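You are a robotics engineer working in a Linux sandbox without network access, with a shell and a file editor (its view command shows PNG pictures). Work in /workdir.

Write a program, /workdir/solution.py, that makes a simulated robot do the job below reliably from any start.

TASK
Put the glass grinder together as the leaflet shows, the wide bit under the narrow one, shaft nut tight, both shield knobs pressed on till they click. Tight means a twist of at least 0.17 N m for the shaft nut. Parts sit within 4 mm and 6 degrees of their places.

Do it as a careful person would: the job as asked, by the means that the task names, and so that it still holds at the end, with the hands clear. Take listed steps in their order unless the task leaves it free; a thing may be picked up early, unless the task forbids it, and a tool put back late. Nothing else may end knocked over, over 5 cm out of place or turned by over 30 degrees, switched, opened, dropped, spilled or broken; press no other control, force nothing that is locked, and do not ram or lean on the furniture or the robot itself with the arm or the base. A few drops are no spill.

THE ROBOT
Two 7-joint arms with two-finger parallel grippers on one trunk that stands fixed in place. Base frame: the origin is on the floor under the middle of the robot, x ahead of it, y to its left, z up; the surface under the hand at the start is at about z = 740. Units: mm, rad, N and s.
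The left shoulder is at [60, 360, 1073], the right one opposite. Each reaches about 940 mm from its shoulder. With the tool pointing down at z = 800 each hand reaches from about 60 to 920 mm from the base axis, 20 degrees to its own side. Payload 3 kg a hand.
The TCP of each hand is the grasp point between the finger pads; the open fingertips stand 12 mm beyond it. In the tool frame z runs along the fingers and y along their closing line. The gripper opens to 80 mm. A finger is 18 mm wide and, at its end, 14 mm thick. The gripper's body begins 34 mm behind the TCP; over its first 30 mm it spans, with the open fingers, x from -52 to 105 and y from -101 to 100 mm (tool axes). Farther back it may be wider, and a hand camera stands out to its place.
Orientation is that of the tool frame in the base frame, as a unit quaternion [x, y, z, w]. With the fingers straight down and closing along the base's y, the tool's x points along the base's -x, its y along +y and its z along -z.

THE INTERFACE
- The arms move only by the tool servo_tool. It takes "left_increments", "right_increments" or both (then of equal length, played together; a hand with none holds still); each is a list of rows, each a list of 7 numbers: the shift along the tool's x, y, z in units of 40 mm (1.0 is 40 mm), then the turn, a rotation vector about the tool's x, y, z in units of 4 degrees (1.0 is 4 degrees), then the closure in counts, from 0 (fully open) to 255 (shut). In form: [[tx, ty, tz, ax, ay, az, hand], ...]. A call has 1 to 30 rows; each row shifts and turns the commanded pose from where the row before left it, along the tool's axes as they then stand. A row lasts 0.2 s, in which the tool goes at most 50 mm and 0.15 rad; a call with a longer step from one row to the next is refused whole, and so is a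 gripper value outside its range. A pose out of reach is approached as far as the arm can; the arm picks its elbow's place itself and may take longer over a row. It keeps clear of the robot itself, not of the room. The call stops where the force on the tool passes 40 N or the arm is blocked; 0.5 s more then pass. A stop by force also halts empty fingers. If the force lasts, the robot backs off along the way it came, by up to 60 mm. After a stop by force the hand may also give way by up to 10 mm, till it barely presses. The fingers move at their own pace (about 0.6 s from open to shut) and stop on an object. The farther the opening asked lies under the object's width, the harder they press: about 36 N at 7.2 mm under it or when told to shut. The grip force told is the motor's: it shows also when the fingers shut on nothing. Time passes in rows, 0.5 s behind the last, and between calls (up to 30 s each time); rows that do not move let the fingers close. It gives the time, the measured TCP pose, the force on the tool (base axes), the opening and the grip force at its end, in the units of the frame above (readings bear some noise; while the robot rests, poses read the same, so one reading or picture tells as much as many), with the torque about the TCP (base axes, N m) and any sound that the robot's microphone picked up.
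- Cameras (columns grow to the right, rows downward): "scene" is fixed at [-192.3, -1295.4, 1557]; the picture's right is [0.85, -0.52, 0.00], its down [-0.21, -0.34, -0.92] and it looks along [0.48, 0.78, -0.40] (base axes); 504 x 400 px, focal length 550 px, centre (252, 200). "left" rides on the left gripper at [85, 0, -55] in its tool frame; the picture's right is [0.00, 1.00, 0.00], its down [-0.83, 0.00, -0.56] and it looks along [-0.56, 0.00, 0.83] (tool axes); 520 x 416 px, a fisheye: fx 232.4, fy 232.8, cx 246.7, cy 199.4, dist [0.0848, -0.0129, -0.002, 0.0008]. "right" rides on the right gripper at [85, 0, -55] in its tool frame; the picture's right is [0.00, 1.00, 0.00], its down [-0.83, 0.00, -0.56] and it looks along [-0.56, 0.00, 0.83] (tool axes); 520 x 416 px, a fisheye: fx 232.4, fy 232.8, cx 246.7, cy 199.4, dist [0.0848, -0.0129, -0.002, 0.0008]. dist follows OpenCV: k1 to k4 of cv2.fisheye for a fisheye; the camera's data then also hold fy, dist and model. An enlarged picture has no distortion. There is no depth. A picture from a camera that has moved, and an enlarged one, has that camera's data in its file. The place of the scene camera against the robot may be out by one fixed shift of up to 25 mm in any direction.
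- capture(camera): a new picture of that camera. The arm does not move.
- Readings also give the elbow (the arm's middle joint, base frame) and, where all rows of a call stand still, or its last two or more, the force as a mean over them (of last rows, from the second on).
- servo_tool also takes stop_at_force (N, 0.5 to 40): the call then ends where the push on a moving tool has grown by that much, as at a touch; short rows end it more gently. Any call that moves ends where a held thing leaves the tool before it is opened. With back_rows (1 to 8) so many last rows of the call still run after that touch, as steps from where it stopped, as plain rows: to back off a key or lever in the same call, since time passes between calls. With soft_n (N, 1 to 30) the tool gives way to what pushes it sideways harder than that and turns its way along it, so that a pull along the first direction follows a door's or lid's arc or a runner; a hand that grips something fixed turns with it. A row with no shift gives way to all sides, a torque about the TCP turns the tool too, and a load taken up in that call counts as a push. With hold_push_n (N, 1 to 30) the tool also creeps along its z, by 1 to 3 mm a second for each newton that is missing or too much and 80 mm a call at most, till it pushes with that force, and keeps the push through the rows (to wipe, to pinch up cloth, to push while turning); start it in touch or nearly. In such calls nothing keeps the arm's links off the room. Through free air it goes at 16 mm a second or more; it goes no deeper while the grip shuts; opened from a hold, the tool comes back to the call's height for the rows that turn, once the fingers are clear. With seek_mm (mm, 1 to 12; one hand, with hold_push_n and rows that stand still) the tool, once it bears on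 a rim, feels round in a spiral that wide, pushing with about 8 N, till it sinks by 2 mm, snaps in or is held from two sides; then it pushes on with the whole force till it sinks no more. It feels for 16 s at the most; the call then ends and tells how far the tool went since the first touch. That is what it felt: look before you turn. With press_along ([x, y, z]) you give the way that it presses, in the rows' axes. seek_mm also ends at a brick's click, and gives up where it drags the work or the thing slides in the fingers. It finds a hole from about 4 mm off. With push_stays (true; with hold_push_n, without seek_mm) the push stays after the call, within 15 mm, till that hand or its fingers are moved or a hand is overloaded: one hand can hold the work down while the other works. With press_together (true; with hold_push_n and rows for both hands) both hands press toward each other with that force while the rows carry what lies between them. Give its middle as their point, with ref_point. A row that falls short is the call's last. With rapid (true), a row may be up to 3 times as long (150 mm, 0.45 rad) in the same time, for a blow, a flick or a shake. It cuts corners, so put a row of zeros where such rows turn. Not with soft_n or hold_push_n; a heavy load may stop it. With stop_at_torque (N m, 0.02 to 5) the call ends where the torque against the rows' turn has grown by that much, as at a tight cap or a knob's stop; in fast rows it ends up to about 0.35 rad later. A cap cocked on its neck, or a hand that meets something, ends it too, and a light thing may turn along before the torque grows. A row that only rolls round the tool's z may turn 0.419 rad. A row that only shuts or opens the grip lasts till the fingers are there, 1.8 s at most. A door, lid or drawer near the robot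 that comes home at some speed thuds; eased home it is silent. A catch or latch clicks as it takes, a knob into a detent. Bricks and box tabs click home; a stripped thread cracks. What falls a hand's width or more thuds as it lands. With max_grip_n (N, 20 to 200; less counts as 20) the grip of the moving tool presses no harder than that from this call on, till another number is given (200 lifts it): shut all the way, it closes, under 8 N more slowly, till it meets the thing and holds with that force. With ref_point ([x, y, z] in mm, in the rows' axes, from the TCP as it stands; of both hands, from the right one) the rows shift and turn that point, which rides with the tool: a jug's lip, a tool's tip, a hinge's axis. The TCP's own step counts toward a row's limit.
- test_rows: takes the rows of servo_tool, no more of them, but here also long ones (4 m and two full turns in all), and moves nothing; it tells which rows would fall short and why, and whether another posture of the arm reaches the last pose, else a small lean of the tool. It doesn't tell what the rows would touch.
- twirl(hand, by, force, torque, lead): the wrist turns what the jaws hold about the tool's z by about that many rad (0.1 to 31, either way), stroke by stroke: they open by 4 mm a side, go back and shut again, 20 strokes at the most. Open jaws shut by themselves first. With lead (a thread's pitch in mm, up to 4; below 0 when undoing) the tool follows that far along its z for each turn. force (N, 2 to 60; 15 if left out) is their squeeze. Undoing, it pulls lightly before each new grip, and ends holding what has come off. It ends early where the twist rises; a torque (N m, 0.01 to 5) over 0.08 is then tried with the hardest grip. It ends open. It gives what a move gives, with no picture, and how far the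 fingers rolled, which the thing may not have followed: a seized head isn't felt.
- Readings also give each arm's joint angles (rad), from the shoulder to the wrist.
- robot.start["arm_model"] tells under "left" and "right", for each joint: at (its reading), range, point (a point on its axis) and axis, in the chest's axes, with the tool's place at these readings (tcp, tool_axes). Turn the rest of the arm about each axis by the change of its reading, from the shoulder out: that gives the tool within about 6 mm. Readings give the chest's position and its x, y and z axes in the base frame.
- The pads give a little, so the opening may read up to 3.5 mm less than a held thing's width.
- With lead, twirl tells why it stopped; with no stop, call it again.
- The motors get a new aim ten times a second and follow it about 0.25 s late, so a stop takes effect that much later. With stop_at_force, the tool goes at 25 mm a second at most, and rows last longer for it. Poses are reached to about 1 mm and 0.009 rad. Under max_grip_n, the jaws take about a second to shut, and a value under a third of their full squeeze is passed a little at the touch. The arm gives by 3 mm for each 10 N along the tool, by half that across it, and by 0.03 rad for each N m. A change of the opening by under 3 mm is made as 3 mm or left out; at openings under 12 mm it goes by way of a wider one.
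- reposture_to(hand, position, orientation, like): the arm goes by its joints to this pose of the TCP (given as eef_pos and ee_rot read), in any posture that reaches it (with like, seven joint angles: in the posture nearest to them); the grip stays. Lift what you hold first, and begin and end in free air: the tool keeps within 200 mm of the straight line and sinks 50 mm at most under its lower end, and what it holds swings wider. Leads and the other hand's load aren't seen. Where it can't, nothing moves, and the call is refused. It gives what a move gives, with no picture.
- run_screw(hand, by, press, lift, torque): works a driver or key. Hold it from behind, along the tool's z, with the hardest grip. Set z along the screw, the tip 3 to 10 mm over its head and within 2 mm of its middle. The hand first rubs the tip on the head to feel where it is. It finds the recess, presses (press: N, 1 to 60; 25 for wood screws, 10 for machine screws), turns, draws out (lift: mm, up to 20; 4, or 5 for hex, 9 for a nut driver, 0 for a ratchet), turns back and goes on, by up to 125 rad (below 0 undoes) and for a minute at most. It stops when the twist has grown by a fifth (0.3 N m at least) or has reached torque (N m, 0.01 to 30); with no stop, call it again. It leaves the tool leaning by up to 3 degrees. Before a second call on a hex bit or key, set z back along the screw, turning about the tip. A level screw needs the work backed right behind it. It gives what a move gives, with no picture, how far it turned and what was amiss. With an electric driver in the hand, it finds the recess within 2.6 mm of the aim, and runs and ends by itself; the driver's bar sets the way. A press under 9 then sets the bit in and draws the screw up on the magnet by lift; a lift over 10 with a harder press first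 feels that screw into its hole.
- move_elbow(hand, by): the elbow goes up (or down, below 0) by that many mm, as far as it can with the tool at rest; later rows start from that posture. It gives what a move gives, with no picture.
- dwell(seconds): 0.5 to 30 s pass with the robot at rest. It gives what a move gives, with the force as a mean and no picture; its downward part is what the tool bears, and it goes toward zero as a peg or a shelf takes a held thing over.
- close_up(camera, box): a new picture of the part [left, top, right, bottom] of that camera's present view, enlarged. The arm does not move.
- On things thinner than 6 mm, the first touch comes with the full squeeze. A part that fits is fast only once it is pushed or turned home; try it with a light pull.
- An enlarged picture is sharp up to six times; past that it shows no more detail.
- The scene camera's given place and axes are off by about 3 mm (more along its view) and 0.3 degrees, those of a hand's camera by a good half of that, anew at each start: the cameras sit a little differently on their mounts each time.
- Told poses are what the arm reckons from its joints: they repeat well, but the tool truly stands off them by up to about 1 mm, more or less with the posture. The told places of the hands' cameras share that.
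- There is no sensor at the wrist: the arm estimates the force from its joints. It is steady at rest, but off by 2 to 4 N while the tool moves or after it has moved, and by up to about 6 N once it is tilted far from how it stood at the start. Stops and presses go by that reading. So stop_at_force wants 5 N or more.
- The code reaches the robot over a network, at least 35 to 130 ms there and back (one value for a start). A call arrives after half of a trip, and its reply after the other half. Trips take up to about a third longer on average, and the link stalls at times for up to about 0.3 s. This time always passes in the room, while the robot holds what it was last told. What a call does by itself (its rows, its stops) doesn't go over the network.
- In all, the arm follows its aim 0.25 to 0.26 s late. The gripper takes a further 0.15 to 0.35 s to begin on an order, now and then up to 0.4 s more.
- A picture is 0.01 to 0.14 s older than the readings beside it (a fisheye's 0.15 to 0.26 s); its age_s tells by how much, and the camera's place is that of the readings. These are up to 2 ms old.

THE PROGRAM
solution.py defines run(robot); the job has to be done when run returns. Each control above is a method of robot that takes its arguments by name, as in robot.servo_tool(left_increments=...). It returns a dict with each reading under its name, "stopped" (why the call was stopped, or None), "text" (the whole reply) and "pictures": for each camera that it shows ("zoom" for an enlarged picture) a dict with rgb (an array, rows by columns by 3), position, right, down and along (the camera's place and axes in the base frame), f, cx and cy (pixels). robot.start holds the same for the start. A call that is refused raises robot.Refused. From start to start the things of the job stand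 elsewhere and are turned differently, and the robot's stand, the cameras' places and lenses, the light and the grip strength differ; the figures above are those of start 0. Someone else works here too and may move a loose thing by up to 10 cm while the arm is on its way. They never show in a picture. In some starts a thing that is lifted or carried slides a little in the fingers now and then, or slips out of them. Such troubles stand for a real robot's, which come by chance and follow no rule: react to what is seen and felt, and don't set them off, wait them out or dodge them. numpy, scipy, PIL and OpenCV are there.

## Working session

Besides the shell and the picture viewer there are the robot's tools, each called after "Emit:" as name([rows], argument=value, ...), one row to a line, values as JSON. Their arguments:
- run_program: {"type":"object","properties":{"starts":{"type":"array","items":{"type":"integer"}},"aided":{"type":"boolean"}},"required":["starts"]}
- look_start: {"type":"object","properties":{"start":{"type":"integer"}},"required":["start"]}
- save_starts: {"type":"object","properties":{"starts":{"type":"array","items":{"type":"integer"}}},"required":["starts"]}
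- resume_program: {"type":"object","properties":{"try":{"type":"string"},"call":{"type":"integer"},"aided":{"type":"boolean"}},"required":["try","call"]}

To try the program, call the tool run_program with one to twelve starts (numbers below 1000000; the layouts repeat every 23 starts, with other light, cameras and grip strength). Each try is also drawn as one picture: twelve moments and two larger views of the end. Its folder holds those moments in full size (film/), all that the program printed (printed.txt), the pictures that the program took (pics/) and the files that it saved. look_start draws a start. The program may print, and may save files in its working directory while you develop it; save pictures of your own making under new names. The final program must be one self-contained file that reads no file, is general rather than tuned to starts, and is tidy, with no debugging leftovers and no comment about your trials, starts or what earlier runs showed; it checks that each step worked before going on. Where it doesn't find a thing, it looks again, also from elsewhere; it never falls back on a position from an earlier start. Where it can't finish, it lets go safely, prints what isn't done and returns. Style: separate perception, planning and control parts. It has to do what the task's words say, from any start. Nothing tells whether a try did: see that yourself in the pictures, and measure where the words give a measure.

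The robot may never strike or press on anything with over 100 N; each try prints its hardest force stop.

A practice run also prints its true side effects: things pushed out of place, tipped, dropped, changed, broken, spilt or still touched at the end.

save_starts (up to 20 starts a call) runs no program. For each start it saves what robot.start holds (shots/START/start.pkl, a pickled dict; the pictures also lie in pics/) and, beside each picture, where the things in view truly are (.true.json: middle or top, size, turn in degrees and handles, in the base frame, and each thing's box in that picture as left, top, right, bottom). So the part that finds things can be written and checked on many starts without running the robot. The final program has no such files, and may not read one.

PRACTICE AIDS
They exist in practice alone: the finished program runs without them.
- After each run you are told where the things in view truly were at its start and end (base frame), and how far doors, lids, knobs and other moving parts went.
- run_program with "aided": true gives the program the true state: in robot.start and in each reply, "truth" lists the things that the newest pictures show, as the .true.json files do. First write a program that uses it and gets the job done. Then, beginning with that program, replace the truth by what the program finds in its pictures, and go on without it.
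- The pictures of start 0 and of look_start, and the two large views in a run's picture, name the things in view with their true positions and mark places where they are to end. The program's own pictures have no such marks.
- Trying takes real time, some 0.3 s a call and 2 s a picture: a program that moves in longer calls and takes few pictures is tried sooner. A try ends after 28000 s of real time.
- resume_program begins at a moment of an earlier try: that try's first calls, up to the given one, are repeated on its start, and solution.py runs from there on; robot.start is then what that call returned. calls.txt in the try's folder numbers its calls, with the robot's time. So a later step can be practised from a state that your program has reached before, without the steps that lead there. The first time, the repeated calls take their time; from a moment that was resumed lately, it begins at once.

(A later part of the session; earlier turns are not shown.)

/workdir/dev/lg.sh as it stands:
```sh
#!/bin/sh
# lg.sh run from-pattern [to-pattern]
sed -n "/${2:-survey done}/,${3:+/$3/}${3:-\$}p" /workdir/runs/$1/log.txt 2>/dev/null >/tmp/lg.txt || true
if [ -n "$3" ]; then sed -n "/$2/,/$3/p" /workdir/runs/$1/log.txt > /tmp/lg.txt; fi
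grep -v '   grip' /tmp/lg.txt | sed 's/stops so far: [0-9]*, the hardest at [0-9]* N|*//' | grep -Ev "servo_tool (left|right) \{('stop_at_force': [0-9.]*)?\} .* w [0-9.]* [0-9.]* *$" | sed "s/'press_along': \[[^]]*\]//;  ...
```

View /tmp/m.png

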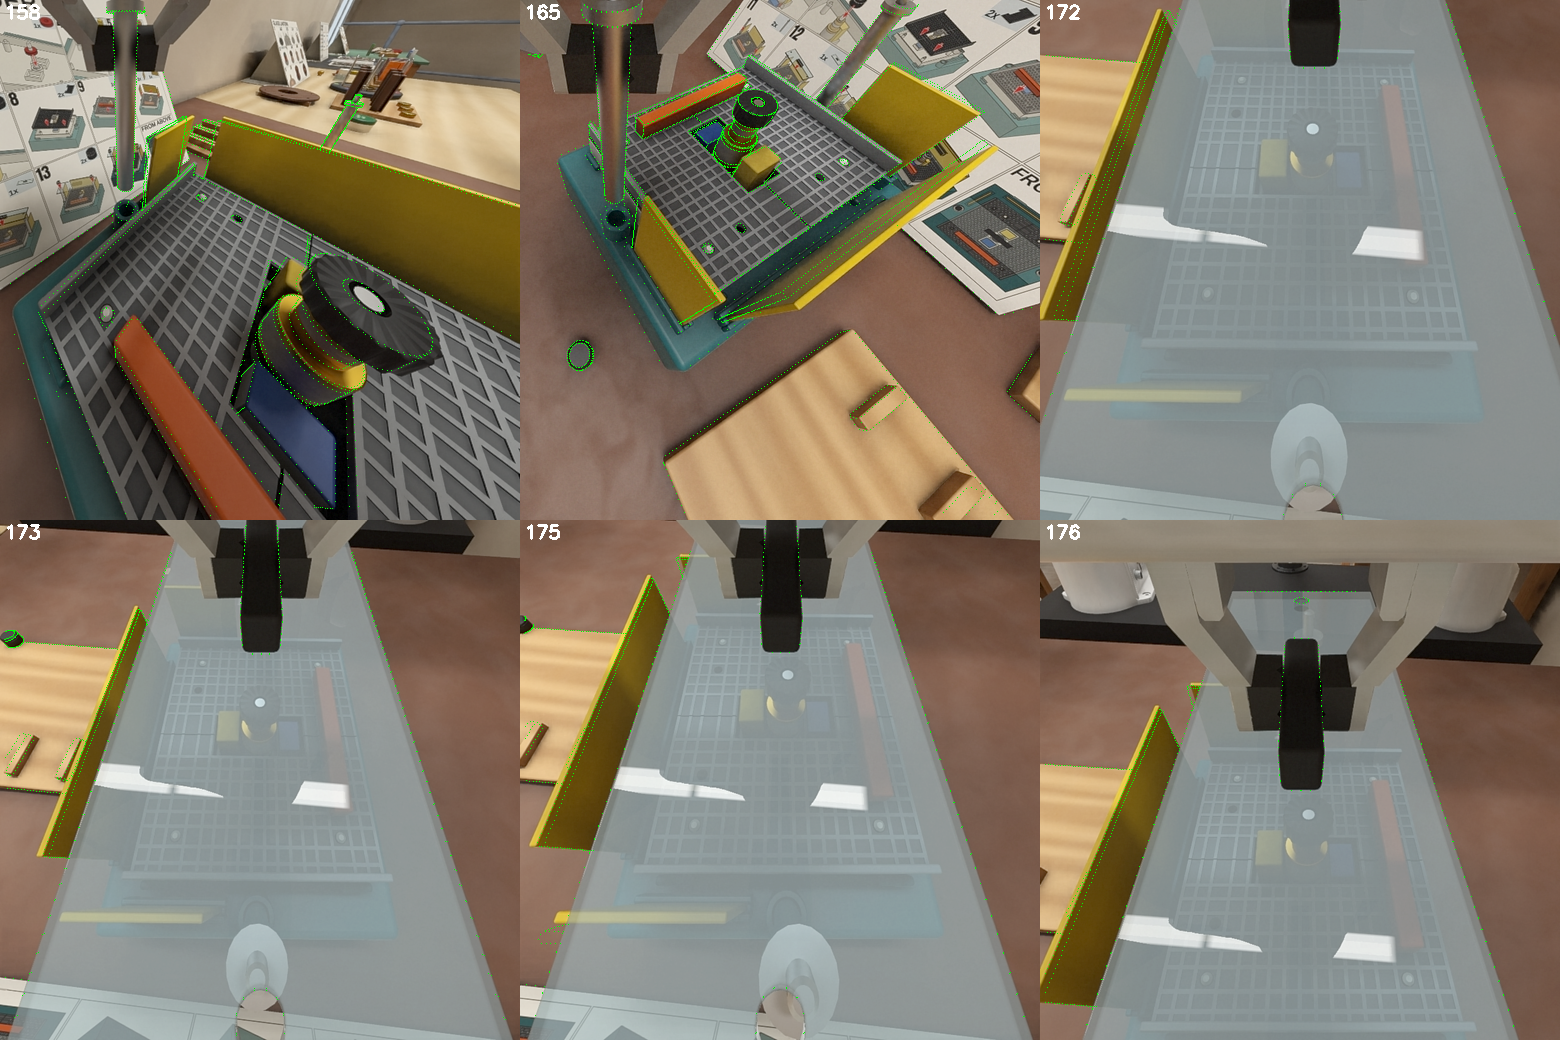

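```bash
cd /workdir; cat src/vision.py src/survey.py
```

```text
from parts import *

# ======================================================================
# PERCEPTION: pictures, and fitting known shapes to them
# ======================================================================

NOMINAL_MOUNT = shift(85, 0, -55) @ turn(Y, -34.25) @ turn(Z, 90)
TABLE_TINT = np.array([1.0, 0.685, 0.54])
# Ranges of hue (degrees) and saturation after white balance.
COLOURS = {"table": (13, 25, 0.29, 0.64), "red": (-20, 11.5, 0.6, 2), "orange": (11.5, 27, 0.63, 2),
           "yellow": (29, 65, 0.65, 2), "brass": (22, 58, 0.64, 2), "wood": (24.5, 48, 0.36, 0.8),
           "blue": (202, 255, 0.3, 2), "teal": (140, 202, 0.25, 2), "grey": (-99, 400, -1, 0.28)}
LEVELS = np.arange(256, dtype=np.float32)
PLAY_DOWN_SHADE = np.eye(3) - 0.4 / 3


def ramp(values, middle, width):
    return np.clip((values - middle) / width + 0.5, 0, 1)


def sample(image, pixels):
    """An image's values at an array of (column, row) points."""
    flat = pixels.reshape(len(pixels), -1, 2).astype(np.float32)
    return cv2.remap(image, flat, None, cv2.INTER_LINEAR).reshape(pixels.shape[:-1] + image.shape[2:])


def tones(rgb):
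    """A picture in log channels, with brightness played down against colour."""
    return cv2.transform(cv2.LUT(rgb, np.log(LEVELS + 20)), PLAY_DOWN_SHADE)


def gradients(image):
    return cv2.Scharr(image, -1, 1, 0, scale=1 / 32), cv2.Scharr(image, -1, 0, 1, scale=1 / 32)


class Camera:
    """A hand's camera: its lens, its place on the tool and its white balance."""

    def __init__(self, picture):
        self.matrix = np.array([[picture["f"], 0, picture["cx"]], [0, picture["fy"], picture["cy"]], [0, 0, 1]])
        self.distortion = np.array(picture["dist"], float)
        self.size = np.array(picture["rgb"].shape[1::-1])
        self.mount = NOMINAL_MOUNT.copy()
        self.gain = np.ones(3)

    def boxes(self, tool, points):
        """Square parts of the fisheye picture that show the points between them; its last rows show the palm."""
        local = carry(inverse(tool @ self.mount), points)
        flat = local[:, :2] / np.maximum(local[:, 2:], 1.0)
        pixels = cv2.fisheye.distortPoints(flat[None], self.matrix, self.distortion)[0]
        free = self.size[0], min(self.size[1], self.matrix[1, 2] + 0.72 * self.matrix[1, 1])
        low, high = np.clip([pixels.min(0) - 15, pixels.max(0) + 15], 0, free)
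        half = np.clip(max(high - low) / 2, 54, 150)
        ticks = [(a + half, b - half) if b - a > 2 * half + 60 else ((a + b) / 2,) for a, b in zip(low, high)]
        middles = np.clip(list(itertools.product(*ticks)), half, np.subtract(free, half))
        return [[int(value) for value in (*(middle - half), *(middle + half))] for middle in middles]

    def balance(self, views):
        """Sets the white balance by the table top."""
        pixels = np.vstack([view.rgb[::8, ::8].reshape(-1, 3) for view in views]).astype(np.float32)
        hue, saturation, _ = cv2.cvtColor(pixels[None], cv2.COLOR_RGB2HSV)[0].T
        table = pixels[(hue < 26) & (saturation > 0.3) & (saturation < 0.7)]
        gain = TABLE_TINT / np.median(table / table[:, :1], axis=0)
        self.gain = gain / gain.max()


class View:
    """An enlarged picture, with the pose and the opening of the hand that took it."""

    def __init__(self, picture, position, opening, camera):
        axes = Rotation.from_matrix(np.stack([picture["right"], picture["down"], picture["along"]], 1)).as_matrix()
        self.tool = frame(axes @ NOMINAL_MOUNT[:3, :3].T, position)
        self.opening, self.hand = opening, (hand_shape(round(opening)), self.tool)
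        self.camera, self.rgb = camera, np.ascontiguousarray(picture["rgb"], np.uint8)
        self.focal, self.middle = picture["f"], np.array([picture["cx"], picture["cy"]]) - 0.5
        self.size = np.array(self.rgb.shape[1::-1])

    @property
    def pose(self):
        return self.tool @ self.camera.mount

    @property
    def eye(self):
        return self.pose[:3, 3]

    def project(self, points):
        local = carry(inverse(self.pose), points)
        return local[..., :2] / np.maximum(local[..., 2:], 1.0) * self.focal + self.middle

    def shows(self, pixels, border=4):
        return (np.minimum(pixels, self.size - 1 - pixels) > border).all(-1)

    def scale(self, point):
        """Pixels to the millimetre at a point."""
        return self.focal / max(carry(inverse(self.pose), point)[2], 1.0)

    @functools.lru_cache(5)
    def slopes(self):
        """Gradients of the tones along the columns and along the rows."""
        return gradients(cv2.GaussianBlur(tones(self.rgb), (0, 0), 0.9))

    @functools.lru_cache(5)
    def mask(self, colour):
        """How much each pixel has the named colour, from 0 to 1."""
        image = cv2.transform(cv2.GaussianBlur(self.rgb, (0, 0), 0.7), np.diag(self.camera.gain))
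        hue, saturation, value = cv2.split(cv2.cvtColor(image, cv2.COLOR_RGB2HSV_FULL))
        hues, depths = (LEVELS * 360 / 256 + 40) % 360 - 40, LEVELS / 255
        lights = LEVELS / float(np.median(value[::8, ::8]) + 5)
        if colour == "black":
            dim = cv2.LUT(value, ramp(-lights, -0.95, 0.3)) * cv2.LUT(saturation, ramp(-depths, -0.3, 0.1))
            return np.maximum(cv2.LUT(value, ramp(-lights, -0.3, 0.15)), dim)
        if colour == "white":
            return cv2.LUT(value, ramp(lights, 0.85, 0.3)) * cv2.LUT(saturation, ramp(-depths, -0.22, 0.08))
        low, high, pale, deep = COLOURS[colour]
        return (cv2.LUT(hue, ramp(hues, low, 3) * ramp(-hues, -high, 3)) * cv2.LUT(value, ramp(depths, 0.07, 0.06))
                * cv2.LUT(saturation, ramp(depths, pale, 0.08) * ramp(-depths, -deep, 0.08)))

    def uncovered(self, pieces):
        """A mask of the pixels that show neither the fingers nor any of some convex pieces, given by their corners."""
        mask = np.ones(self.rgb.shape[:2], np.float32)
        pieces = np.vstack([carry(self.tool, self.hand[0].pieces[:6]), *pieces])
        ahead = (carry(inverse(self.pose), pieces)[..., 2] > 10).all(1)
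        for corners in np.clip(self.project(pieces[ahead]), -4000, 4000).round().astype(np.int32):
            cv2.fillConvexPoly(mask, cv2.convexHull(corners), 0.0)
        return mask

    def in_the_way(self, blockers, centre, radius):
        """Those of the bodies, and the hand itself, that may hide a ball."""
        way, found = self.eye - centre, [self.hand]
        for shape, pose in blockers:
            offset = carry(pose, shape.centre) - centre
            if length(offset - way * min(max(offset @ way / (way @ way), 0), 1)) < shape.radius + radius:
                found.append((shape, pose))
        return found

    def unhidden(self, points, blockers):
        free, eye = self.shows(self.project(points)), self.eye
        for shape, pose in blockers:
            own = inverse(pose)
            free[free] = ~shape.hides(carry(own, points[free]), carry(own, eye), 1.0)
        return free

    def outline(self, shape, pose, blockers, most):
        """A body's edges as seen here: points, outward ways, weights, which are contours; and the share in sight."""
        edges = shape.edges[self.shows(self.project(carry(pose, shape.edges[:, :3])))]
        some = edges[::math.ceil(len(edges) / (2.5 * most)) | 1]
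        points, outward, weights, contour = shape.outline(some, carry(inverse(pose), self.eye))
        points, outward = carry(pose, points), outward @ pose[:3, :3].T
        free = self.unhidden(points, blockers)
        share = weights[free].sum() / (weights.sum() + 1e-9) * len(edges) / len(shape.edges)
        return points[free], outward[free], weights[free], contour[free], share

    def normals(self, points, outward):
        """Where edges lie in the picture, their outward normals there, and how these shift as the edges move."""
        pose = self.pose
        local, out = (points - pose[:3, 3]) @ pose[:3, :3], outward @ pose[:3, :3]
        normals = unit(out[:, :2])
        flat = local[:, :2] / local[:, 2:]
        pull = np.column_stack([normals, -(normals * flat).sum(1)]) * self.focal / local[:, 2:]
        return flat * self.focal + self.middle, normals, pull @ pose[:3, :3].T

    def nearest_edges(self, pixels, normals, reach):
        """For each pixel: how far along its normal the likeliest edge lies, and how much that edge stands out."""
        side = 5
        steps = np.arange(-reach - side, reach + side + 1, dtype=np.float32)
        normals, pixels = normals.astype(np.float32), pixels.astype(np.float32)
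        probes = pixels[:, None] + steps[:, None] * normals[:, None]
        aside = (normals[:, ::-1] * np.float32([-2, 2]))[:, None]
        columns, rows = (sample(slope, probes - aside) + sample(slope, probes) + sample(slope, probes + aside)
                         for slope in self.slopes())
        cosine, sine = normals[:, None, :1] / 3, normals[:, None, 1:] / 3
        across, along = (np.sqrt(np.einsum("ijk,ijk->ij", slope, slope))
                         for slope in (columns * cosine + rows * sine, rows * cosine - columns * sine))
        inner = across[:, side:-side]
        strength = inner - np.minimum(across[:, :-2 * side], across[:, 2 * side:])
        peaks = ((inner >= across[:, side - 1:-side - 1]) & (inner > across[:, side + 1:1 - side])
                 & (inner > 2 * along[:, side:-side]) & (strength > 0.008))
        merit = np.sqrt(peaks * strength) * np.exp(-0.5 * (steps[side:-side] / (0.6 * reach)) ** 2)
        index, best = np.arange(len(pixels)), merit.argmax(1)
        before, peak, after = (across[index, best + side + k] for k in (-1, 0, 1))
        offsets = steps[best + side] + np.clip(0.5 * (before - after) / (before - 2 * peak + after - 1e-9), -0.5, 0.5)
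        return offsets, (strength * peaks)[index, best]

    def responses(self, colour, centre, radius, step):
        """Maps around a ball for a search in steps: edges in 8 ways, the colour's slope, their corner and scale."""
        scale, middle = self.scale(centre), self.project(centre)
        half = 1.5 * radius * scale + 10
        left, top = np.clip(middle - half, 0, self.size - 24).astype(int)
        right, bottom = np.clip(middle + half, (left + 24, top + 24), self.size).astype(int)
        factor = min(1.0, 1.5 / (step * scale))
        image, mask = (cv2.resize(whole, None, fx=factor, fy=factor, interpolation=cv2.INTER_AREA) for whole in
                       (tones(self.rgb[top:bottom, left:right]), self.mask(colour)[top:bottom, left:right]))
        columns, rows = gradients(cv2.GaussianBlur(image, (0, 0), 0.7))
        xx, xy, yy = (np.einsum("ijk,ijk->ij", a, b) for a, b in ((columns, columns), (columns, rows), (rows, rows)))
        energy = [np.sqrt(abs(xx + yy + (xx - yy) * math.cos(k * math.pi / 4) + 2 * xy * math.sin(k * math.pi / 4)) / 2)
                  for k in range(8)]
        edges = [np.maximum(energy[k] - 1.5 * energy[(k + 4) % 8], 0) for k in range(8)]
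        blur = max(0.6, 0.6 * step * scale * factor)
        edges = np.array([cv2.GaussianBlur(edge / (edge + 0.045), (0, 0), blur) for edge in edges])
        return edges, gradients(cv2.GaussianBlur(mask, (0, 0), 1.3 * blur) * 3.3 * blur), (left, top), factor


def balanced(weights, normals):
    """Weights that sum to 1, in which the few edges that run across the rest count for more."""
    spread = normals.T @ (normals * weights[:, None]) / weights.sum() + 0.08 * np.eye(2)
    weights = weights * (normals @ np.linalg.inv(spread) * normals).sum(1)
    return weights / weights.sum()


class Tracing:
    """A body's edges as one picture should show them, kept in the body's frame while its pose is fitted."""

    def __init__(self, shape, pose, view, blockers):
        self.view, self.radius = view, shape.radius
        hiding = view.in_the_way(blockers, carry(pose, shape.centre), shape.radius)
        points, outward, self.weights, self.contour, self.share = view.outline(shape, pose, hiding, 150 + 2 * shape.radius)
        self.points, self.outward = carry(inverse(pose), points), outward @ pose[:3, :3]
        self.scale = view.scale(carry(pose, shape.centre))

    def __bool__(self):
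        return len(self.points) >= 4

    def terms(self, pose, reach):
        """What the picture says about a pose: edge points, their shift per mm, their misses (mm) and weights."""
        points = carry(pose, self.points)
        pixels, normals, pull = self.view.normals(points, self.outward @ pose[:3, :3].T)
        span = max(2, round(reach * self.scale))
        offsets, strength = self.view.nearest_edges(pixels, normals, span)
        # The samples of one picture share their errors, so together they count for a few only.
        worth = min(1.0, (8 + self.radius / 4) / self.weights.sum()) / (0.1 + 0.25 / self.scale) ** 2
        weights = worth * self.weights * strength / (strength + 0.025) / (1 + (offsets / (0.35 * span)) ** 2)
        return points, pull / self.scale, offsets / self.scale, weights


def belief(shifts, turns, axes=np.eye(3), pivot=(0, 0, 0)):
    """The information matrix of a pose that is known to so many mm and degrees along the given axes.

    The shifts are those of a pivot, which is given from the body's middle.
    """
    basis = np.kron(np.eye(2), axes)
    basis[3:, :3] = np.cross(np.eye(3), pivot) @ axes
    return basis @ np.diag(1 / np.array([*shifts, *np.radians(turns)]) ** 2) @ basis.T


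FREE = belief((15, 15, 15), (20, 20, 20))
LEVEL = belief((15, 15, 0.7), (0.1, 0.1, 20))


def deviation(pose, reference, centre):
    turned = cv2.Rodrigues(pose[:3, :3] @ reference[:3, :3].T)[0][:, 0]
    return np.hstack([carry(pose, centre) - carry(reference, centre), turned])


def fit(shape, start, views, blockers, trust, reaches, riders=()):
    """Moves a body from a first guess till its edges meet those in the pictures; reaches are in mm.

    Riders are further bodies, with their poses in the first one's frame, that move with it.
    """
    pose, traced, group = start, None, [(shape, SAME), *riders]
    for reach in reaches:
        if traced is None or gap(pose, traced)[0] > 2.5 or gap(pose, traced)[1] > 1.5:
            traced, bodies = pose, [(member, pose @ own) for member, own in group]
            tracings = [(Tracing(*body, view, [*blockers, *bodies[:k], *bodies[k + 1:]]), group[k][1])
                        for view in views for k, body in enumerate(bodies)]
        centre = carry(pose, shape.centre)
        normal, right = trust.copy(), -trust @ deviation(pose, start, shape.centre)
        for tracing, own in tracings:
            if tracing:
                points, pull, misses, weights = tracing.terms(pose @ own, reach)
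                rows = np.hstack([pull, cross(points - centre, pull)])
                normal += rows.T @ (rows * weights[:, None])
                right += rows.T @ (weights * misses)
        pose = nudged(pose, np.linalg.solve(normal, right), centre)
    return pose


def agreement(kind, pose, views, blockers):
< truncated lines 278-299 >
... kind.shape.centre), np.linalg.norm(offsets, axis=1).max()
    for view in views:
        edges, slopes, corner, factor = view.responses(kind.colour, centre, kind.shape.radius + reach, step)
        height, width = edges.shape[1:]
        hiding = view.in_the_way(blockers, centre, kind.shape.radius)
        own = inverse(view.pose)
        moves = (own[:3, :3] @ offsets.T).astype(np.float32)[:, :, None]
        focal, (left, top) = np.float32(view.focal * factor), np.float32((view.middle + 0.5 - corner) * factor)
        for k, pose in enumerate(poses):
            points, outward, weights, contour, share = view.outline(kind.shape, pose, hiding, 50 + kind.shape.radius / 2)
            if len(points) < 4:
                continue
            normals = view.normals(points, outward)[1].astype(np.float32)
            ways = np.round(np.arctan2(normals[:, 1], normals[:, 0]) * 8 / math.pi).astype(np.int32) % 8
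            x, y, z = carry(own, points).T.astype(np.float32)[:, None] + moves
            cell = (np.clip(y / z * focal + top, 0, height - 1).astype(np.int32) * width
                    + np.clip(x / z * focal + left, 0, width - 1).astype(np.int32))
            fall = np.clip(-slopes[0].take(cell) * normals[:, 0] - slopes[1].take(cell) * normals[:, 1], -0.3, 1.0)
            weights = balanced(weights, normals).astype(np.float32)
            scores[k] += share * (edges.take(cell + ways * height * width) @ weights + 0.7 * fall @ (weights * contour))
            seen[k] += share
    return scores / np.maximum(seen, 0.35 * len(views))


def patch(radius, step, *axes):
    """Offsets that fill a disc or a ball spanned by the axes."""
    ticks = np.arange(-math.ceil(radius / step), math.ceil(radius / step) + 1) * step
    grid = np.array(list(itertools.product(ticks, repeat=len(axes))))
    return grid[np.linalg.norm(grid, axis=1) <= radius + step / 2] @ np.array(axes)


def search(kind, poses, offsets, views, blockers, step, trust, tries):
    """The best of the poses and offsets, fitted to the pictures, and its agreement."""
    scores = scan(kind, poses, offsets, views, blockers, step)
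    tried, best = [], (0.0, poses[0])
    for flat_index in np.argsort(-scores, axis=None)[:200]:
        k, j = divmod(flat_index, len(offsets))
        guess = moved(poses[k], offsets[j])
        apart = [kind.gap(guess, other) for other in tried]
        if any(distance < 2.2 * step and math.radians(angle) * kind.shape.radius < 3 * step for distance, angle in apart):
            continue
        if len(tried) == tries or (tried and scores[k, j] < 0.7 * scores.max()):
            break
        tried.append(guess)
        pose = fit(kind.shape, guess, views, blockers, trust, np.geomspace(1.5 * step, 0.7, 6))
        best = max(best, (agreement(kind, pose, views, blockers), pose), key=lambda found: found[0])
    return best[1], best[0]


def camera_shift(view):
    """How far a camera sits off its place on the tool, going by where its picture shows the pads."""
    blocks, edges = pads_shapes(view.opening)
    trust = belief((4, 4, 4), (0.05, 0.05, 0.05), view.tool[:3, :3], view.eye - carry(view.tool, blocks.centre))
    view.hand = (edges, view.tool)
    rough, _ = search(Kind("pads", blocks, "black"), [view.tool], patch(8, 0.7, X, Y, Z), [view], [], 0.7, trust, 6)
    seen = fit(edges, rough, [view], [], trust, (1.0, 0.7, 0.5, 0.5))
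    return carry(inverse(seen), view.eye) - view.camera.mount[:3, 3]


@functools.lru_cache(None)
def lying_turns(kind, step):
    """The turns in which a thing can rest on a level top, so close that its rim moves by about two steps."""
    count = 4 * math.ceil(2 * math.pi * kind.shape.radius / (2 * step) / 4)
    turns = []
    for lie in kind.lies:
        kept = []
        for yaw in np.arange(count) * 360 / count:
            pose = turn(Z, yaw) @ lie
            if kept and kind.gap(pose, kept[0])[1] < 1.0:
                break
            kept.append(pose)
        turns += kept
    return turns
from vision import *

# ======================================================================
# PERCEPTION: what stands where on the table
# ======================================================================

SURE, LIKELY, DOUBTFUL = 0.6, 0.42, 0.3
GIVE = 0.3


class Scene:
    """The things found so far, the fixed obstacles, and the part of the table top that things may stand on."""

    def __init__(self):
        self.things, self.fixtures = [], []
        self.low, self.high = np.array([240.0, -560.0]), np.array([1200.0, 1000.0])

    def add(self, kind, pose):
        self.things.append(Thing(kind, pose))
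        return self.things[-1]

    def of_kind(self, kind):
        return [thing for thing in self.things if thing.kind is kind]

    def bodies(self, *left_out):
        return [thing.body for thing in self.things if thing not in left_out]

    def floors(self, points, *left_out):
        """The height of the top on which something would lie at each point."""
        heights = np.full(len(points), TABLE)
        for thing in self.things:
            if thing.kind.bears and thing not in left_out:
                low, high = thing.kind.shape.boxes[0]
                x, y = (points[:, :2] - thing.pose[:2, 3]).dot(thing.pose[:2, :2]).T
                over = (x > low[0]) & (x < high[0]) & (y > low[1]) & (y < high[1])
                heights[over] = np.maximum(heights[over], carry(thing.pose, (0, 0, high[2]))[2])
        return heights

    def cells(self, step):
        ticks = [np.arange(low, high, step) for low, high in zip(self.low, self.high)]
        return np.stack([*np.meshgrid(*ticks, indexing="ij"), np.full([len(t) for t in ticks], TABLE)], -1)

    def pieces(self, floors):
        """The corners of the convex pieces of all things, but for the bases of some that serve as floors."""
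        return [carry(thing.pose, thing.kind.shape.pieces[thing in floors:]) for thing in self.things]


def votes(points, colour, views, pieces):
    """For each of a sheet of points: the share of the pictures with a free sight of it that show the colour there."""
    coloured, seen = np.zeros((2, *points.shape[:2]), np.float32)
    points = points.astype(np.float32)
    for view in views:
        free = view.uncovered(pieces)
        x, y, depth = cv2.split(cv2.transform(points, inverse(view.pose)[:3]))
        zoom = np.float32(view.focal) / np.maximum(depth, 1)
        columns, rows = x * zoom + np.float32(view.middle[0]), y * zoom + np.float32(view.middle[1])
        coloured += cv2.remap(view.mask(colour) * free, columns, rows, cv2.INTER_LINEAR)
        seen += cv2.remap(free, columns, rows, cv2.INTER_LINEAR)
    return coloured / (seen + 0.5)


def find_walls(scene, views):
    """Bounds the table by where its colour ends, and stands walls at its far and left edges."""
    cells = scene.cells(8.0)
    top = votes(cells, "table", views, []) > 0.4
    for axis in (0, 1):
        ticks = np.moveaxis(cells[..., axis], axis, 0)[:, 0][top.sum(1 - axis) >= 12]
        scene.high[axis] = ticks.max()
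    stand_walls(scene)


def stand_walls(scene):
    far, left = scene.high
    for xs, ys, zs in (((far, far + 200), (-1500, left + 200), (0, 2500)), ((-500, far), (left, left + 200), (0, 2500)),
                       ((240, far), (-1500, left), (TABLE - 200, TABLE))):
        scene.fixtures.append((Shape(400).box(xs, ys, zs, weight=0), SAME))


def find_leaflet(scene, views):
    """The pose of the leaflet, which stands facing the robot, and how well the pictures agree."""
    found = [(None, 0.0)]
    for spot in likely_spots(scene, LEAFLET, views, 130, ())[:3]:
        near = [view for view in views if view.shows(view.project(spot + ring(12) * 170)).any()]
        poses = [LEAFLET.resting(turn(Z, yaw) @ LEAFLET.lies[0], *spot[:2], TABLE + 4.5) for yaw in range(-12, 13, 2)]
        found.append(search(LEAFLET, poses, patch(130, 6, X, Y), near, [], 6, belief((15, 15, 2), (0.1, 0.5, 5)), 4))
    return max(found, key=lambda pair: pair[1])


def leaflet_stand(leaflet):
    """A body that fills the room under the leaflet."""
    stand = Shape(20)
    for height in range(50, 251, 50):
        stand.box((0.58 * height + 6, 200), (-170, 170), (0, height), weight=0)
    return stand, flat_pose(*leaflet.pose[:2, 3], TABLE, heading(leaflet.pose[:3, 1]) - 90)


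def likely_spots(scene, kind, views, rise, floors):
    """Where the colour of a thing gathers in about its size, rise above the table or a floor; the likeliest first."""
    size = min(kind.shape.radius / 3, np.sort(np.ptp(kind.shape.bounds, axis=0))[1] / 2)
    step = min(10.0, max(3.5, size / 3))
    cells = scene.cells(step)
    others = [thing for thing in scene.things if thing not in floors]
    cells[..., 2] = scene.floors(cells.reshape(-1, 3), *others).reshape(cells.shape[:2]) + rise
    shares = votes(cells, kind.colour, views, scene.pieces(floors))
    blobs = cv2.GaussianBlur(shares, (0, 0), size / step) - 0.7 * cv2.GaussianBlur(shares, (0, 0), 3 * size / step)
    reach = 2 * round(2 * size / step) + 1
    peaks = (blobs == cv2.dilate(blobs, np.ones((reach, reach)))) & (blobs > max(0.015, 0.15 * blobs.max()))
    return cells[peaks][np.argsort(-blobs[peaks])]


def best_views(views, spot, radius, blockers, count):
    """The pictures that show most of a ball, and largest."""
    probes = spot + ring(8) * radius * 0.7
    views = sorted((view for view in views if view.shows(view.project(spot))), key=lambda view: -view.scale(spot))[:8]
    merits = [view.unhidden(probes, view.in_the_way(blockers, spot, radius)).mean() ** 2 * view.scale(spot) for view in views]
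    return [views[k] for k in np.argsort(merits)[::-1][:count] if merits[k] > 0.2 * max(merits)]


def find_lying(scene, kind, spot, within, views, tilt=0.4):
    """The pose in which a thing best rests near a spot, and how well the pictures agree with it."""
    step = round(max(1.2 + kind.shape.radius / 35, within / 8), 1)
    floors = [TABLE]
    if kind.shape.radius < 80:
        floors = np.unique(scene.floors(spot + patch(within, within / 2, X, Y)).round())
    poses = [kind.resting(lie, *spot[:2], floor) for lie in lying_turns(kind, step) for floor in floors]
    tilt = max(tilt, kind.wobble)
    return search(kind, poses, patch(within, step, X, Y), views, scene.bodies(), step, belief((15, 15, 1.2), (tilt, tilt, 20)), 3)


def find_tumbled(scene, kind, guess, views):
    """Like find_lying, near a first guess, for a thing that may lean on something."""
    step = round(2 + kind.shape.radius / 25, 1)
    swing = min(20.0, math.degrees(2 * step / kind.shape.radius))
    longest = np.argmax(np.ptp(kind.shape.bounds, axis=0))
    lies = sorted(lying_turns(kind, 1.3 * step), key=lambda lie: -abs(lie[:3, longest] @ guess[:3, longest]))
    tilts = [SAME] + [turn(axis, swing * k) for k in (1, 2) for axis in ring(5 * k)]
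    centre = carry(guess, kind.shape.centre)
    poses = [shift(*centre) @ tilt @ lie @ shift(*-kind.shape.centre) for lie in lies[:16] for tilt in tilts]
    return search(kind, poses, patch(4 * step, step, X, Y, Z), views, scene.bodies(), step, FREE, 6)


def refit(kind, pose, views, blockers, trust):
    """A pose fitted anew from close by, and how well the pictures agree with it."""
    pose = fit(kind.shape, pose, views, blockers, trust, (2.5, 2.0, 1.5, 1.0, 0.8, 0.7))
    return pose, agreement(kind, pose, views, blockers)


def find_near(kind, pose, views, blockers, offsets):
    """The pose of a standing thing, or else a much better one at one of some offsets; and how well the pictures agree."""
    trust = belief((2, 2, 0.7), (kind.wobble, 0.4, 3) if kind.wobble > 1 else (0.4, 0.4, 3),
                   pose[:3, :3] if kind.wobble > 1 else np.eye(3), pose[:3, 3] - carry(pose, kind.shape.centre))
    kept = refit(kind, pose, views, blockers, trust)
    leans = sorted(np.arange(-(kind.wobble // 1), kind.wobble), key=abs)
    other = search(kind, [pose @ turn(X, lean) for lean in leans], offsets, views, blockers, 1.2, trust, 3)
    return other if other[1] > kept[1] + 0.05 else kept


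def refit_group(scene, members, views, start, trust):
    """Fits a thing to pictures along with the others that ride on it, and moves them all."""
    own = [inverse(members[0].pose) @ thing.pose for thing in members]
    riders = [(thing.kind.shape, pose) for thing, pose in zip(members[1:], own[1:])]
    base = fit(members[0].kind.shape, start, views, scene.bodies(*members), trust, (3, 2.5, 2, 1.5, 1, 0.8, 0.7), riders)
    for thing, pose in zip(members, own):
        thing.pose = base @ pose


def find_held(kind, width, hold, views, blockers):
    """The pose of a part between the pads, where it may have slid or swung, and how well the pictures agree."""
    tool = views[0].tool
    if kind.is_soft:
        kind = replace(kind, shape=kind.shape.squashed(hold[1, :3], min(1.0, (views[0].opening + GIVE) / width)))
    axes, pivot = tool[:3, :3], -tool[:3, :3] @ carry(hold, kind.shape.centre)
    kept = refit(kind, tool @ hold, views, blockers, belief((1.0, 0.4, 0.6), (1.0, 1.5, 1.0), axes, pivot))
    swing = min(8.0, math.degrees(3 / kind.shape.radius))
    guesses = [tool @ turn(Y, swing * k) @ hold for k in sorted(range(-6, 7), key=abs)]
    slid = search(kind, guesses, patch(10, 1.2, axes[:, 0], axes[:, 2]), views, blockers, 1.2,
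                  belief((5, 0.4, 5), (1.5, 10, 1.5), axes, pivot), 3)
    return slid if slid[1] > kept[1] + 0.08 else kept


def find_seated(step, seat, views, blockers):
    """The pose of a part in its seat or on the way into it, and how well the pictures agree."""
    kind, lean = step.kind, max(step.kind.wobble, 2.0 if step.kind.shape.radius < 100 else 1.0)
    trust = belief((1, 1, 0.7), (lean, lean, 1))
    home = refit(kind, seat, views, blockers, trust)
    heights = np.arange(0, step.entry + 2, 1.0)[:, None] * Z
    proud = search(kind, [seat], heights, views, blockers, 1.2, trust, 3)
    return proud if proud[1] > home[1] + 0.05 else home


def collides(scene, kind, pose, depth):
    """Would the thing be sunk so many mm into another one there?"""
    centre = carry(pose, kind.shape.centre)
    return any(clearance(kind.shape, pose, *thing.body, 1.0) < -depth or length(centre - thing.centre) < 10
               for thing in scene.things)


def find_candidates(scene, kind, views, rise, floors=()):
    """Poses in which wide pictures may show a thing, with their agreement; the likeliest first."""
    doubtful = []
    for spot in likely_spots(scene, kind, views, rise, floors)[:8 if kind.shape.radius < 30 else 6]:
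        near = best_views(views, spot, kind.shape.radius, scene.bodies(), 3)
        if near:
            found = find_lying(scene, kind, spot, 6 + 0.4 * kind.shape.radius, near, 2.0)
            if collides(scene, kind, found[0], 7):
                continue
            if found[1] > LIKELY:
                yield found
            else:
                doubtful.append(found)
    yield from sorted(doubtful, key=lambda found: -found[1])
```

```bash
cd /workdir/dev; W=190 ./lg.sh 038_start12 "===== filler" | grep -v "held\|route\|near" | sed 's/^\[\([0-9]*\) c\([0-9]*\) t[0-9]*\]/\1 c\2/' | head -120
```

```text
78 c311 ===== filler block state02_311.pkl cpu 39 real 439
82 c336 assembly d [-0.6 -0.6 -0.6 0.2 -0. 0.2] err [-0. -0.3 -0.6] s 0.77 [80, 81]
84 c341 assembly d [0.1 0. -0. 0. 0. 0. ] err [0.1 -0.3 -0.6] s 0.79 [80, 81, 83]
84 c341 refit water tray [679.6 294.2 824.6] yaw -2.7 tilt 0.2 err [-0.4 0.2 -0.4] d [-0.3 0.5 0.3 0. -0. -0. ] s 0.80 [80, 81, 83]
84 c349 right f7.0 [679.2, 264.8, 846.7] F [-0.9, 0.6, -1.8] w 23.2 34.1 stop 5: force
84 c349 lowered, left 8.4
84 c350 right {push: 12.0, , 'seek_mm': 3} [678.8, 263.7, 838.3] F [-1.5, 0.5, -0.1] w 23.2 34.1 went: [-0.6, -1.2, -7.9]|stop 2: sank
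85 c354 SEATED [1.1 0.3 2. ] s 0.97 TRUE off [0. 1. -0.] tilt 0 [84]
85 c354 ===== wick sponge state03_354.pkl cpu 40 real 495
86 c372 MISHAP the wick sponge is not in the fingers
89 c384 examine wick sponge [485.2 -74.2 747.9] yaw 53.4 tilt 90.2 err [0.2 0.8 -0.1] score 0.96 1.2s
93 c411 assembly d [0.9 -0.9 -0.3 -0.4 0.4 -1. ] err [0.9 -1. -0.3] s 0.16 [91, 92]
95 c416 assembly d [-0.8 -0. -0. -0. -0.2 0.4] err [0.1 -1. -0.3] s 0.13 [91, 92, 94]
95 c416 refit water tray [680.1 294.2 824.8] yaw -2.8 tilt 0.5 err [-0.9 0.2 -0.2] d [0.5 0.6 -0.1 -0.1 -0.1 0.5] s 0.38 [91, 92, 94]
95 c421 lowered, left -0.8
96 c425 SEATED [1.1 -0.9 4.7] s 0.25 TRUE off [2. 17. -5.] tilt 116 [95]
98 c432 SEATED [3.3 3. 0.7] s 0.11 TRUE off [2. 17. -5.] tilt 116 [96, 97]
100 c438 MISHAP the wick sponge is not in its seat
103 c448 examine wick sponge [682.7 334.7 829.5] yaw 176.5 tilt 115.3 err [-0.3 0.7 -0.5] score 0.93 1.4s
104 c466 MISHAP the wick sponge is not in the fingers
107 c476 examine wick sponge [682.4 337.5 828.5] yaw -2.6 tilt 68.5 err [0.4 0.5 -0.5] score 0.93 1.3s
111 c501 assembly d [0.8 1.7 0.4 0.2 0.2 0.5] err [0.6 0.2 0.4] s 0.53 [109, 110]
113 c506 assembly d [-0.2 0. -0.1 -0.1 -0.1 0. ] err [0.4 0.2 0.3] s 0.36 [109, 110, 112]
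113 c506 refit water tray [680.8 295. 825.7] yaw -2.7 tilt 0.0 err [-0.2 1. 0.7] d [0.4 -0.3 0.2 0. -0. -0.4] s 0.77 [109, 110, 112]
113 c513 lowered, left 0.7
114 c517 SEATED [0.5 -0.2 0.7] s 0.97 TRUE off [1. 0. 0.] tilt 0 [113]
114 c517 ===== wide bit state04_517.pkl cpu 51 real 724
117 c536 assembly d [0. -0.2 0.4 0. 0.2 0.1] err [0.3 0.1 0.4] s 0.68 [116]
119 c541 assembly d [-0.1 0. -0.4 0.4 -0.2 0.1] err [0.2 0.2 -0. ] s 0.68 [116, 118]
119 c549 left f7.0 [679.5, 293.7, 906.6] F [1.2, 1.8, 0.1] w 23.2 34.7 stop 6: force
119 c549 lowered, left 45.7
119 c550 left {push: 12.0, , 'seek_mm': 3} [680.0, 295.0, 862.4] F [1.3, 0.6, 1.4] w 23.2 33.3 went: [0.2, 1.0, -43.1]|stop 2: sank
119 c551 left {push: 12.0, } [680.0, 295.0, 862.4] F [-2.0, 1.3, 10.2] w 23.2 34.5 
120 c555 SEATED [1.6 2.1 0.9] s 0.87 TRUE off [0. -1. 0.] tilt 1 [119]
120 c555 ===== narrow bit state05_555.pkl cpu 55 real 795
123 c576 assembly d [-0.4 -0.5 0.4 -0.1 -0.1 -0.2] err [-0.2 0.1 0.4] s 0.49 [122]
125 c581 assembly d [-0.1 0. -0.3 0.1 0.3 0. ] err [-0.3 0.1 0.1] s 0.43 [122, 124]
125 c590 lowered, left 0.6
126 c594 SEATED [0.3 0.2 0.7] s 0.79 TRUE off [0. -1. 1.] tilt 1 [125]
126 c594 ===== shaft nut state06_594.pkl cpu 58 real 847
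129 c614 assembly d [0.2 0.1 0.5 0.1 -0.1 -0. ] err [-0.4 0.2 0.5] s 0.40 [128]
131 c619 assembly d [0.4 -0.2 -0.1 -0. 0.2 -0.1] err [0. 0.1 0.4] s 0.36 [128, 130]
131 c622 left f7.0 [679.1, 293.7, 901.0] F [0.6, 0.9, 1.3] w 23.2 34.0 stop 6: force
131 c622 lowered, left -0.3
131 c623 twirl left {'hand': 'left', 'by': 31, 'force': 15, 'torque': 0.25, 'lead': 1.25} [679.9, 294.1, 896.4] F [0.9, 0.6, 0.3] w 36.8 0.1 fingers rolled: 20.071|strokes: 7
131 c624 twirl left {'hand': 'left', 'by': 31, 'force': 15, 'torque': 0.25, 'lead': 1.25} [680.1, 293.9, 893.2] F [0.8, 0.1, 0.3] w 35.6 0.1 fingers rolled: 15.708|strokes: 6
131 c625 twirl left {'hand': 'left', 'by': 31, 'force': 15, 'torque': 0.25, 'lead': 1.25} [679.9, 294.0, 893.2] F [0.2, 0.9, 0.2] w 35.8 0.1 fingers rolled: 1.763|strokes: 3|stopped:
132 c629 SEATED [0.3 0.4 0.9] s 0.83 [131]
132 c629 ===== work grid state07_629.pkl cpu 59 real 1122
136 c654 assembly d [0.2 0.1 0.5 0.1 -0. 0.1] err [-0. 1.2 0.5] s 0.44 [135]
140 c661 assembly d [0.1 -0.1 -0.1 -0. 0.1 0. ] err [0.1 1.1 0.3] s 0.41 [135, 138, 139]
140 c661 refit water tray [680. 295.2 825.8] yaw -2.9 tilt 0.1 err [-0. 1.2 0.8] d [-0.5 0.3 0.1 -0. -0. -0.2] s 0.61 [135, 138, 139]
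140 c669 lowered, left -0.2
141 c673 SEATED [0.4 0.6 0.6] s 0.79 TRUE off [0. 1. -0.] tilt 0 [140]
141 c673 ===== work grid state08_673.pkl cpu 61 real 1178
142 c680 left f7.0 [863.4, 598.4, 759.3] F [-0.7, -0.5, 2.5] w 25.2 0.1 stop 10: force
142 c681 left {push: 10.0, } [715.1, 587.5, 759.3] F [4.3, 0.2, 8.7] w 25.2 0.0 
146 c704 MISHAP the work grid is not in the fingers
149 c715 examine work grid [723. 589. 749.3] yaw -150.5 tilt 1.0 err [-1. 1. 1.3] score 0.76 2.0s
152 c739 MISHAP the work grid is not in the fingers
155 c750 examine work grid [699.2 600.9 750.3] yaw -146.5 tilt 3.1 err [0.2 0.9 -0.7] score 0.56 1.5s
156 c765 MISHAP the work grid is not in the fingers
158 c772 examine work grid [693.5 604.7 751.5] yaw -147.2 tilt 0.6 err [0.5 1.7 0.5] score 0.62 0.3s
162 c793 assembly d [0.5 0.5 0.2 0.5 -1.1 -0.2] err [0.4 1.6 0.2] s 0.23 [161]
165 c799 assembly d [0. -0.2 -0.1 -0.1 -0.2 -0.3] err [0.5 1.4 0. ] s 0.21 [161, 164]
165 c799 refit water tray [680.1 295.6 825.5] yaw -3.6 tilt 1.4 err [0.1 1.6 0.5] d [0. 0.1 -0. 0. -0. -0.2] s 0.05 [161, 164]
165 c807 lowered, left -0.5
166 c811 SEATED [0.7 0.5 1.6] s 0.78 TRUE off [0. 2. -0.] tilt 0 [165]
166 c811 ===== fence state09_811.pkl cpu 70 real 1327
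170 c833 assembly d [-1.4 -0.8 -0. -0.2 0.8 0.2] err [0.7 1.1 -0. ] s 0.16 [168, 169]
172 c838 assembly d [-0.1 -0.4 -0. -0.1 0.1 0.1] err [0.6 0.7 -0. ] s 0.11 [168, 169, 171]
172 c838 refit work grid [724.6 292.3 841.8] yaw -3.7 tilt 0.8 err [-0.4 0.3 -0.2] d [-1.2 -0.3 -0. 0.1 -0.1 -0.5] s 0.54 [168, 169, 171]
172 c838 refit work grid [635.6 296.9 843.2] yaw 177.3 tilt 1.0 err [0.6 0.9 1.2] d [-0.4 -0.6 0.1 -0.1 0.1 0.4] s 0.46 [168, 169, 171]
172 c846 right f7.0 [620.2, 246.1, 864.0] F [-0.9, 0.9, -0.8] w 11.2 33.7 stop 8: force
172 c846 lowered, left 4.8
172 c847 right {push: 12.0, , 'seek_mm': 3} [623.7, 244.1, 859.0] F [-1.3, 0.9, 0.9] w 11.2 34.0 went: [3.4, -2.2, -5.3]
173 c851 SEATED [1.7 1.8 5.7] s 0.67 TRUE off [-2. -1. 4.] tilt 5 [172]
175 c860 SEATED [3. 3.7 3.8] s 0.76 TRUE off [-2. -1. 4.] tilt 5 [173, 174]
175 c860 regrip ('left', '[641. 245. 857.] yaw -3 lean 1') 0.8s
176 c875 left f7.0 [641.9, 243.6, 861.2] F [1.5, -0.5, 1.1] w 11.2 34.4 stop 5: force
176 c875 lowered, left 4.4
176 c876 left {push: 12.0, , 'seek_mm': 3} [647.2, 241.8, 859.9] F [-4.2, -1.9, 9.0] w 11.0 34.6 went: [5.2, -1.7, -1.2]
176 c877 left {push: 12.0, } [647.3, 242.1, 859.8] F [-5.7, -1.4, 11.1] w 11.0 34.4 
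177 c881 SEATED [1.6 0.3 1.7] s 0.59 TRUE off [2. -1. -1.] tilt 0 [176]
177 c881 ===== wide guard state10_881.pkl cpu 75 real 1497
181 c904 assembly d [0.6 -0.1 -0. 0.5 0.2 0.2] err [0.2 0.2 -0. ] s 0.49 [180]
185 c911 assembly d [0. -0.1 -0.5 0.1 -0. -0.1] err [0.2 0.1 -0.5] s 0.46 [180, 183, 184] 0.2s
185 c919 left f7.0 [708.5, 381.3, 883.0] F [-0.8, 1.1, 1.5] w 3.0 34.3 stop 2: force
185 c919 lowered, left 13.5
185 c920 left {push: 12.0, , 'seek_mm': 3} [707.7, 379.7, 882.5] F [0.9, 3.8, 7.6] w 3.0 34.0 went: [0.1, -1.7, -0.4]
185 c920 MISHAP the wide guard does not go into its seat
186 c924 assembly d [-0. -0.4 0.1 0.5 0.3 0.3] err [-0. 0.5 0.1] s 0.32 [185]
190 c931 assembly d [0.1 -0.2 -0.3 0.1 0. -0.3] err [0. 0.3 -0.2] s 0.37 [185, 188, 189]
190 c938 left f7.0 [708.9, 381.7, 882.3] F [1.6, 0.1, 1.4] w 3.0 33.8 stop 2: force
190 c938 lowered, left 14.2
190 c939 left {push: 12.0, , 'seek_mm': 3} [708.8, 379.8, 882.0] F [2.2, 4.5, 8.0] w 3.0 34.2 went: [-0.1, -1.7, -0.4]
190 c939 MISHAP the wide guard does not go into its seat
191 c943 assembly d [0.4 -1. -0.1 0.4 0.4 0.3] err [-0. 0.1 -0.1] s 0.35 [190]
195 c950 assembly d [0.2 -0.1 -0.2 -0. -0. 0.1] err [0.2 -0. -0.3] s 0.30 [190, 193, 194] 0.2s
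195 c958 left f7.0 [709.0, 381.4, 882.1] F [1.0, 1.6, 2.1] w 3.0 33.9 stop 2: force
195 c958 lowered, left 15.3
195 c959 left {push: 12.0, , 'seek_mm': 3} [711.4, 382.8, 881.1] F [-2.0, -1.4, 8.9] w 3.2 33.8 went: [2.6, 1.0, -0.6]
195 c959 MISHAP the wide guard does not go into its seat
196 c963 assembly d [0.5 0.1 0.3 0.5 0.3 -0. ] err [0.1 0.6 0.3] s 0.45 [195]
200 c970 assembly d [0.1 0.2 -0. -0. -0.1 -0.1] err [0.2 0.8 0.3] s 0.42 [195, 198, 199] 0.2s
200 c978 left f7.0 [709.8, 381.7, 881.1] F [1.7, -2.1, 0.3] w 3.0 33.5 stop 2: force
200 c978 lowered, left 14.3
200 c979 left {push: 12.0, , 'seek_mm': 3} [712.8, 382.8, 880.5] F [-3.0, -3.4, 9.4] w 3.0 34.0 went: [3.0, 1.0, -0.3]
200 c979 MISHAP the wide guard does not go into its seat
201 c983 assembly d [0.6 -1.3 -0.1 0.3 0.1 -0.3] err [0.6 0.1 -0.1] s 0.28 [200]
205 c990 assembly d [-0.2 -0.1 -0.2 0.2 0.4 0.1] err [0.4 -0. -0.3] s 0.16 [200, 203, 204] 0.6s
205 c998 left f7.0 [710.8, 380.9, 880.4] F [0.7, 1.8, 1.4] w 3.0 33.9 stop 2: force
205 c998 lowered, left 14.8
205 c999 left {push: 12.0, , 'seek_mm': 3} [711.8, 378.9, 880.0] F [4.0, 3.2, 6.2] w 3.0 33.5 went: [0.7, -1.7, -0.5]
205 c999 MISHAP the wide guard does not go into its seat
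206 c1003 assembly d [0.3 -0.3 -0.1 0.1 0.2 -0.1] err [0.1 0.4 -0.1] s 0.26 [205]
210 c1010 assembly d [-0.1 0.3 0.3 0.2 0.2 0.1] err [-0. 0.7 0.1] s 0.08 [205, 208, 209] 0.5s
210 c1018 left f7.0 [710.9, 381.2, 879.8] F [1.4, 0.1, -0.1] w 3.0 34.5 stop 4: force
210 c1018 lowered, left 13.9
210 c1019 left {push: 12.0, , 'seek_mm': 3} [710.8, 379.5, 879.6] F [4.4, 2.5, 8.9] w 3.0 33.7 went: [0.4, -1.4, -0.4]
```

```bash
cd /workdir/dev; W=210 ./lg.sh 038_start12 "===== wide guard" | sed 's/^\[\([0-9]*\) c\([0-9]*\) t[0-9]*\]/\1 c\2/' | head -28;  python3 d2.py 038_start12 3 520 180 183 184 188 189 193
```

```text
177 c881 ===== wide guard state10_881.pkl cpu 75 real 1497
177 c881 route wide guard [822. -84. 794.] ('2.5', 'left', '[789. -87. 821.] yaw -173 lean 30', 'direct [719. 382. 878.] yaw -3 lean 31') 0.6s
178 c888 near wide guard [822.7 -84.1 794.5] yaw 6.2 tilt 2.1 err [0.7 0.9 0.5] d [0.4 0. 0.5 0.1 -0. 0.1] s 0.90 [177]
180 c898 held wide guard d(tool) [-0.2 -0. -0.7 0.1 0.3 0.1] err [0.1 0.3 -0.1] s 0.83 [178, 179]
180 c898 route wide guard [822. -85. 842.] ('0.9', 'left', '[790. -87. 868.] yaw -173 lean 30', 'direct [718. 382. 878.] yaw -3 lean 30')
181 c904 assembly d [0.6 -0.1 -0. 0.5 0.2 0.2] err [0.2 0.2 -0. ] s 0.49 [180]
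183 c906 held wide guard d(tool) [-0.2 -0.1 -0.3 -0. -0.1 -0.1] err [0.4 0.5 0.7] s 0.78 [181, 182]
185 c911 held wide guard d(tool) [-2.8 -0.2 -12.7 0.8 0.2 0.5] err [8.8 -0.9 9.8] s 0.85 [183, 184]
185 c911 assembly d [0. -0.1 -0.5 0.1 -0. -0.1] err [0.2 0.1 -0.5] s 0.46 [180, 183, 184] 0.2s
185 c919 left f7.0 [708.5, 381.3, 883.0] F [-0.8, 1.1, 1.5] w 3.0 34.3 stop 2: force
185 c919 lowered, left 13.5
185 c920 left {push: 12.0, , 'seek_mm': 3} [707.7, 379.7, 882.5] F [0.9, 3.8, 7.6] w 3.0 34.0 went: [0.1, -1.7, -0.4]
185 c920 MISHAP the wide guard does not go into its seat
185 c921 route wide guard [683. 380. 901.] ('0.5', 'left', '[706. 379. 918.] yaw -2 lean 29', 'direct [708. 381. 870.] yaw -2 lean 30')
186 c924 assembly d [-0. -0.4 0.1 0.5 0.3 0.3] err [-0. 0.5 0.1] s 0.32 [185]
188 c926 held wide guard d(tool) [2.9 -0. -1.5 0.1 4.2 -0. ] err [10.5 -0.3 8.5] s 0.83 [186, 187]
190 c931 held wide guard d(tool) [1.3 0. -0.8 0.1 1.5 0. ] err [9.2 -0.3 10.5] s 0.87 [188, 189]
190 c931 assembly d [0.1 -0.2 -0.3 0.1 0. -0.3] err [0. 0.3 -0.2] s 0.37 [185, 188, 189]
190 c938 left f7.0 [708.9, 381.7, 882.3] F [1.6, 0.1, 1.4] w 3.0 33.8 stop 2: force
190 c938 lowered, left 14.2
190 c939 left {push: 12.0, , 'seek_mm': 3} [708.8, 379.8, 882.0] F [2.2, 4.5, 8.0] w 3.0 34.2 went: [-0.1, -1.7, -0.4]
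190 c939 MISHAP the wide guard does not go into its seat
190 c940 route wide guard [683. 378. 902.] ('0.3', 'left', '[708. 377. 918.] yaw -2 lean 24', 'direct [709. 381. 868.] yaw -3 lean 24')
191 c943 assembly d [0.4 -1. -0.1 0.4 0.4 0.3] err [-0. 0.1 -0.1] s 0.35 [190]
193 c945 held wide guard d(tool) [1.7 -0. -1.1 -0. 3.2 -0. ] err [10.1 -0.5 8.2] s 0.89 [191, 192]
195 c950 held wide guard d(tool) [1.7 0.1 -1.4 0. 3.2 0.2] err [8.6 -0. 10.5] s 0.83 [193, 194] 0.2s
195 c950 assembly d [0.2 -0.1 -0.2 -0. -0. 0.1] err [0.2 -0. -0.3] s 0.30 [190, 193, 194] 0.2s
195 c958 left f7.0 [709.0, 381.4, 882.1] F [1.0, 1.6, 2.1] w 3.0 33.9 stop 2: force
```

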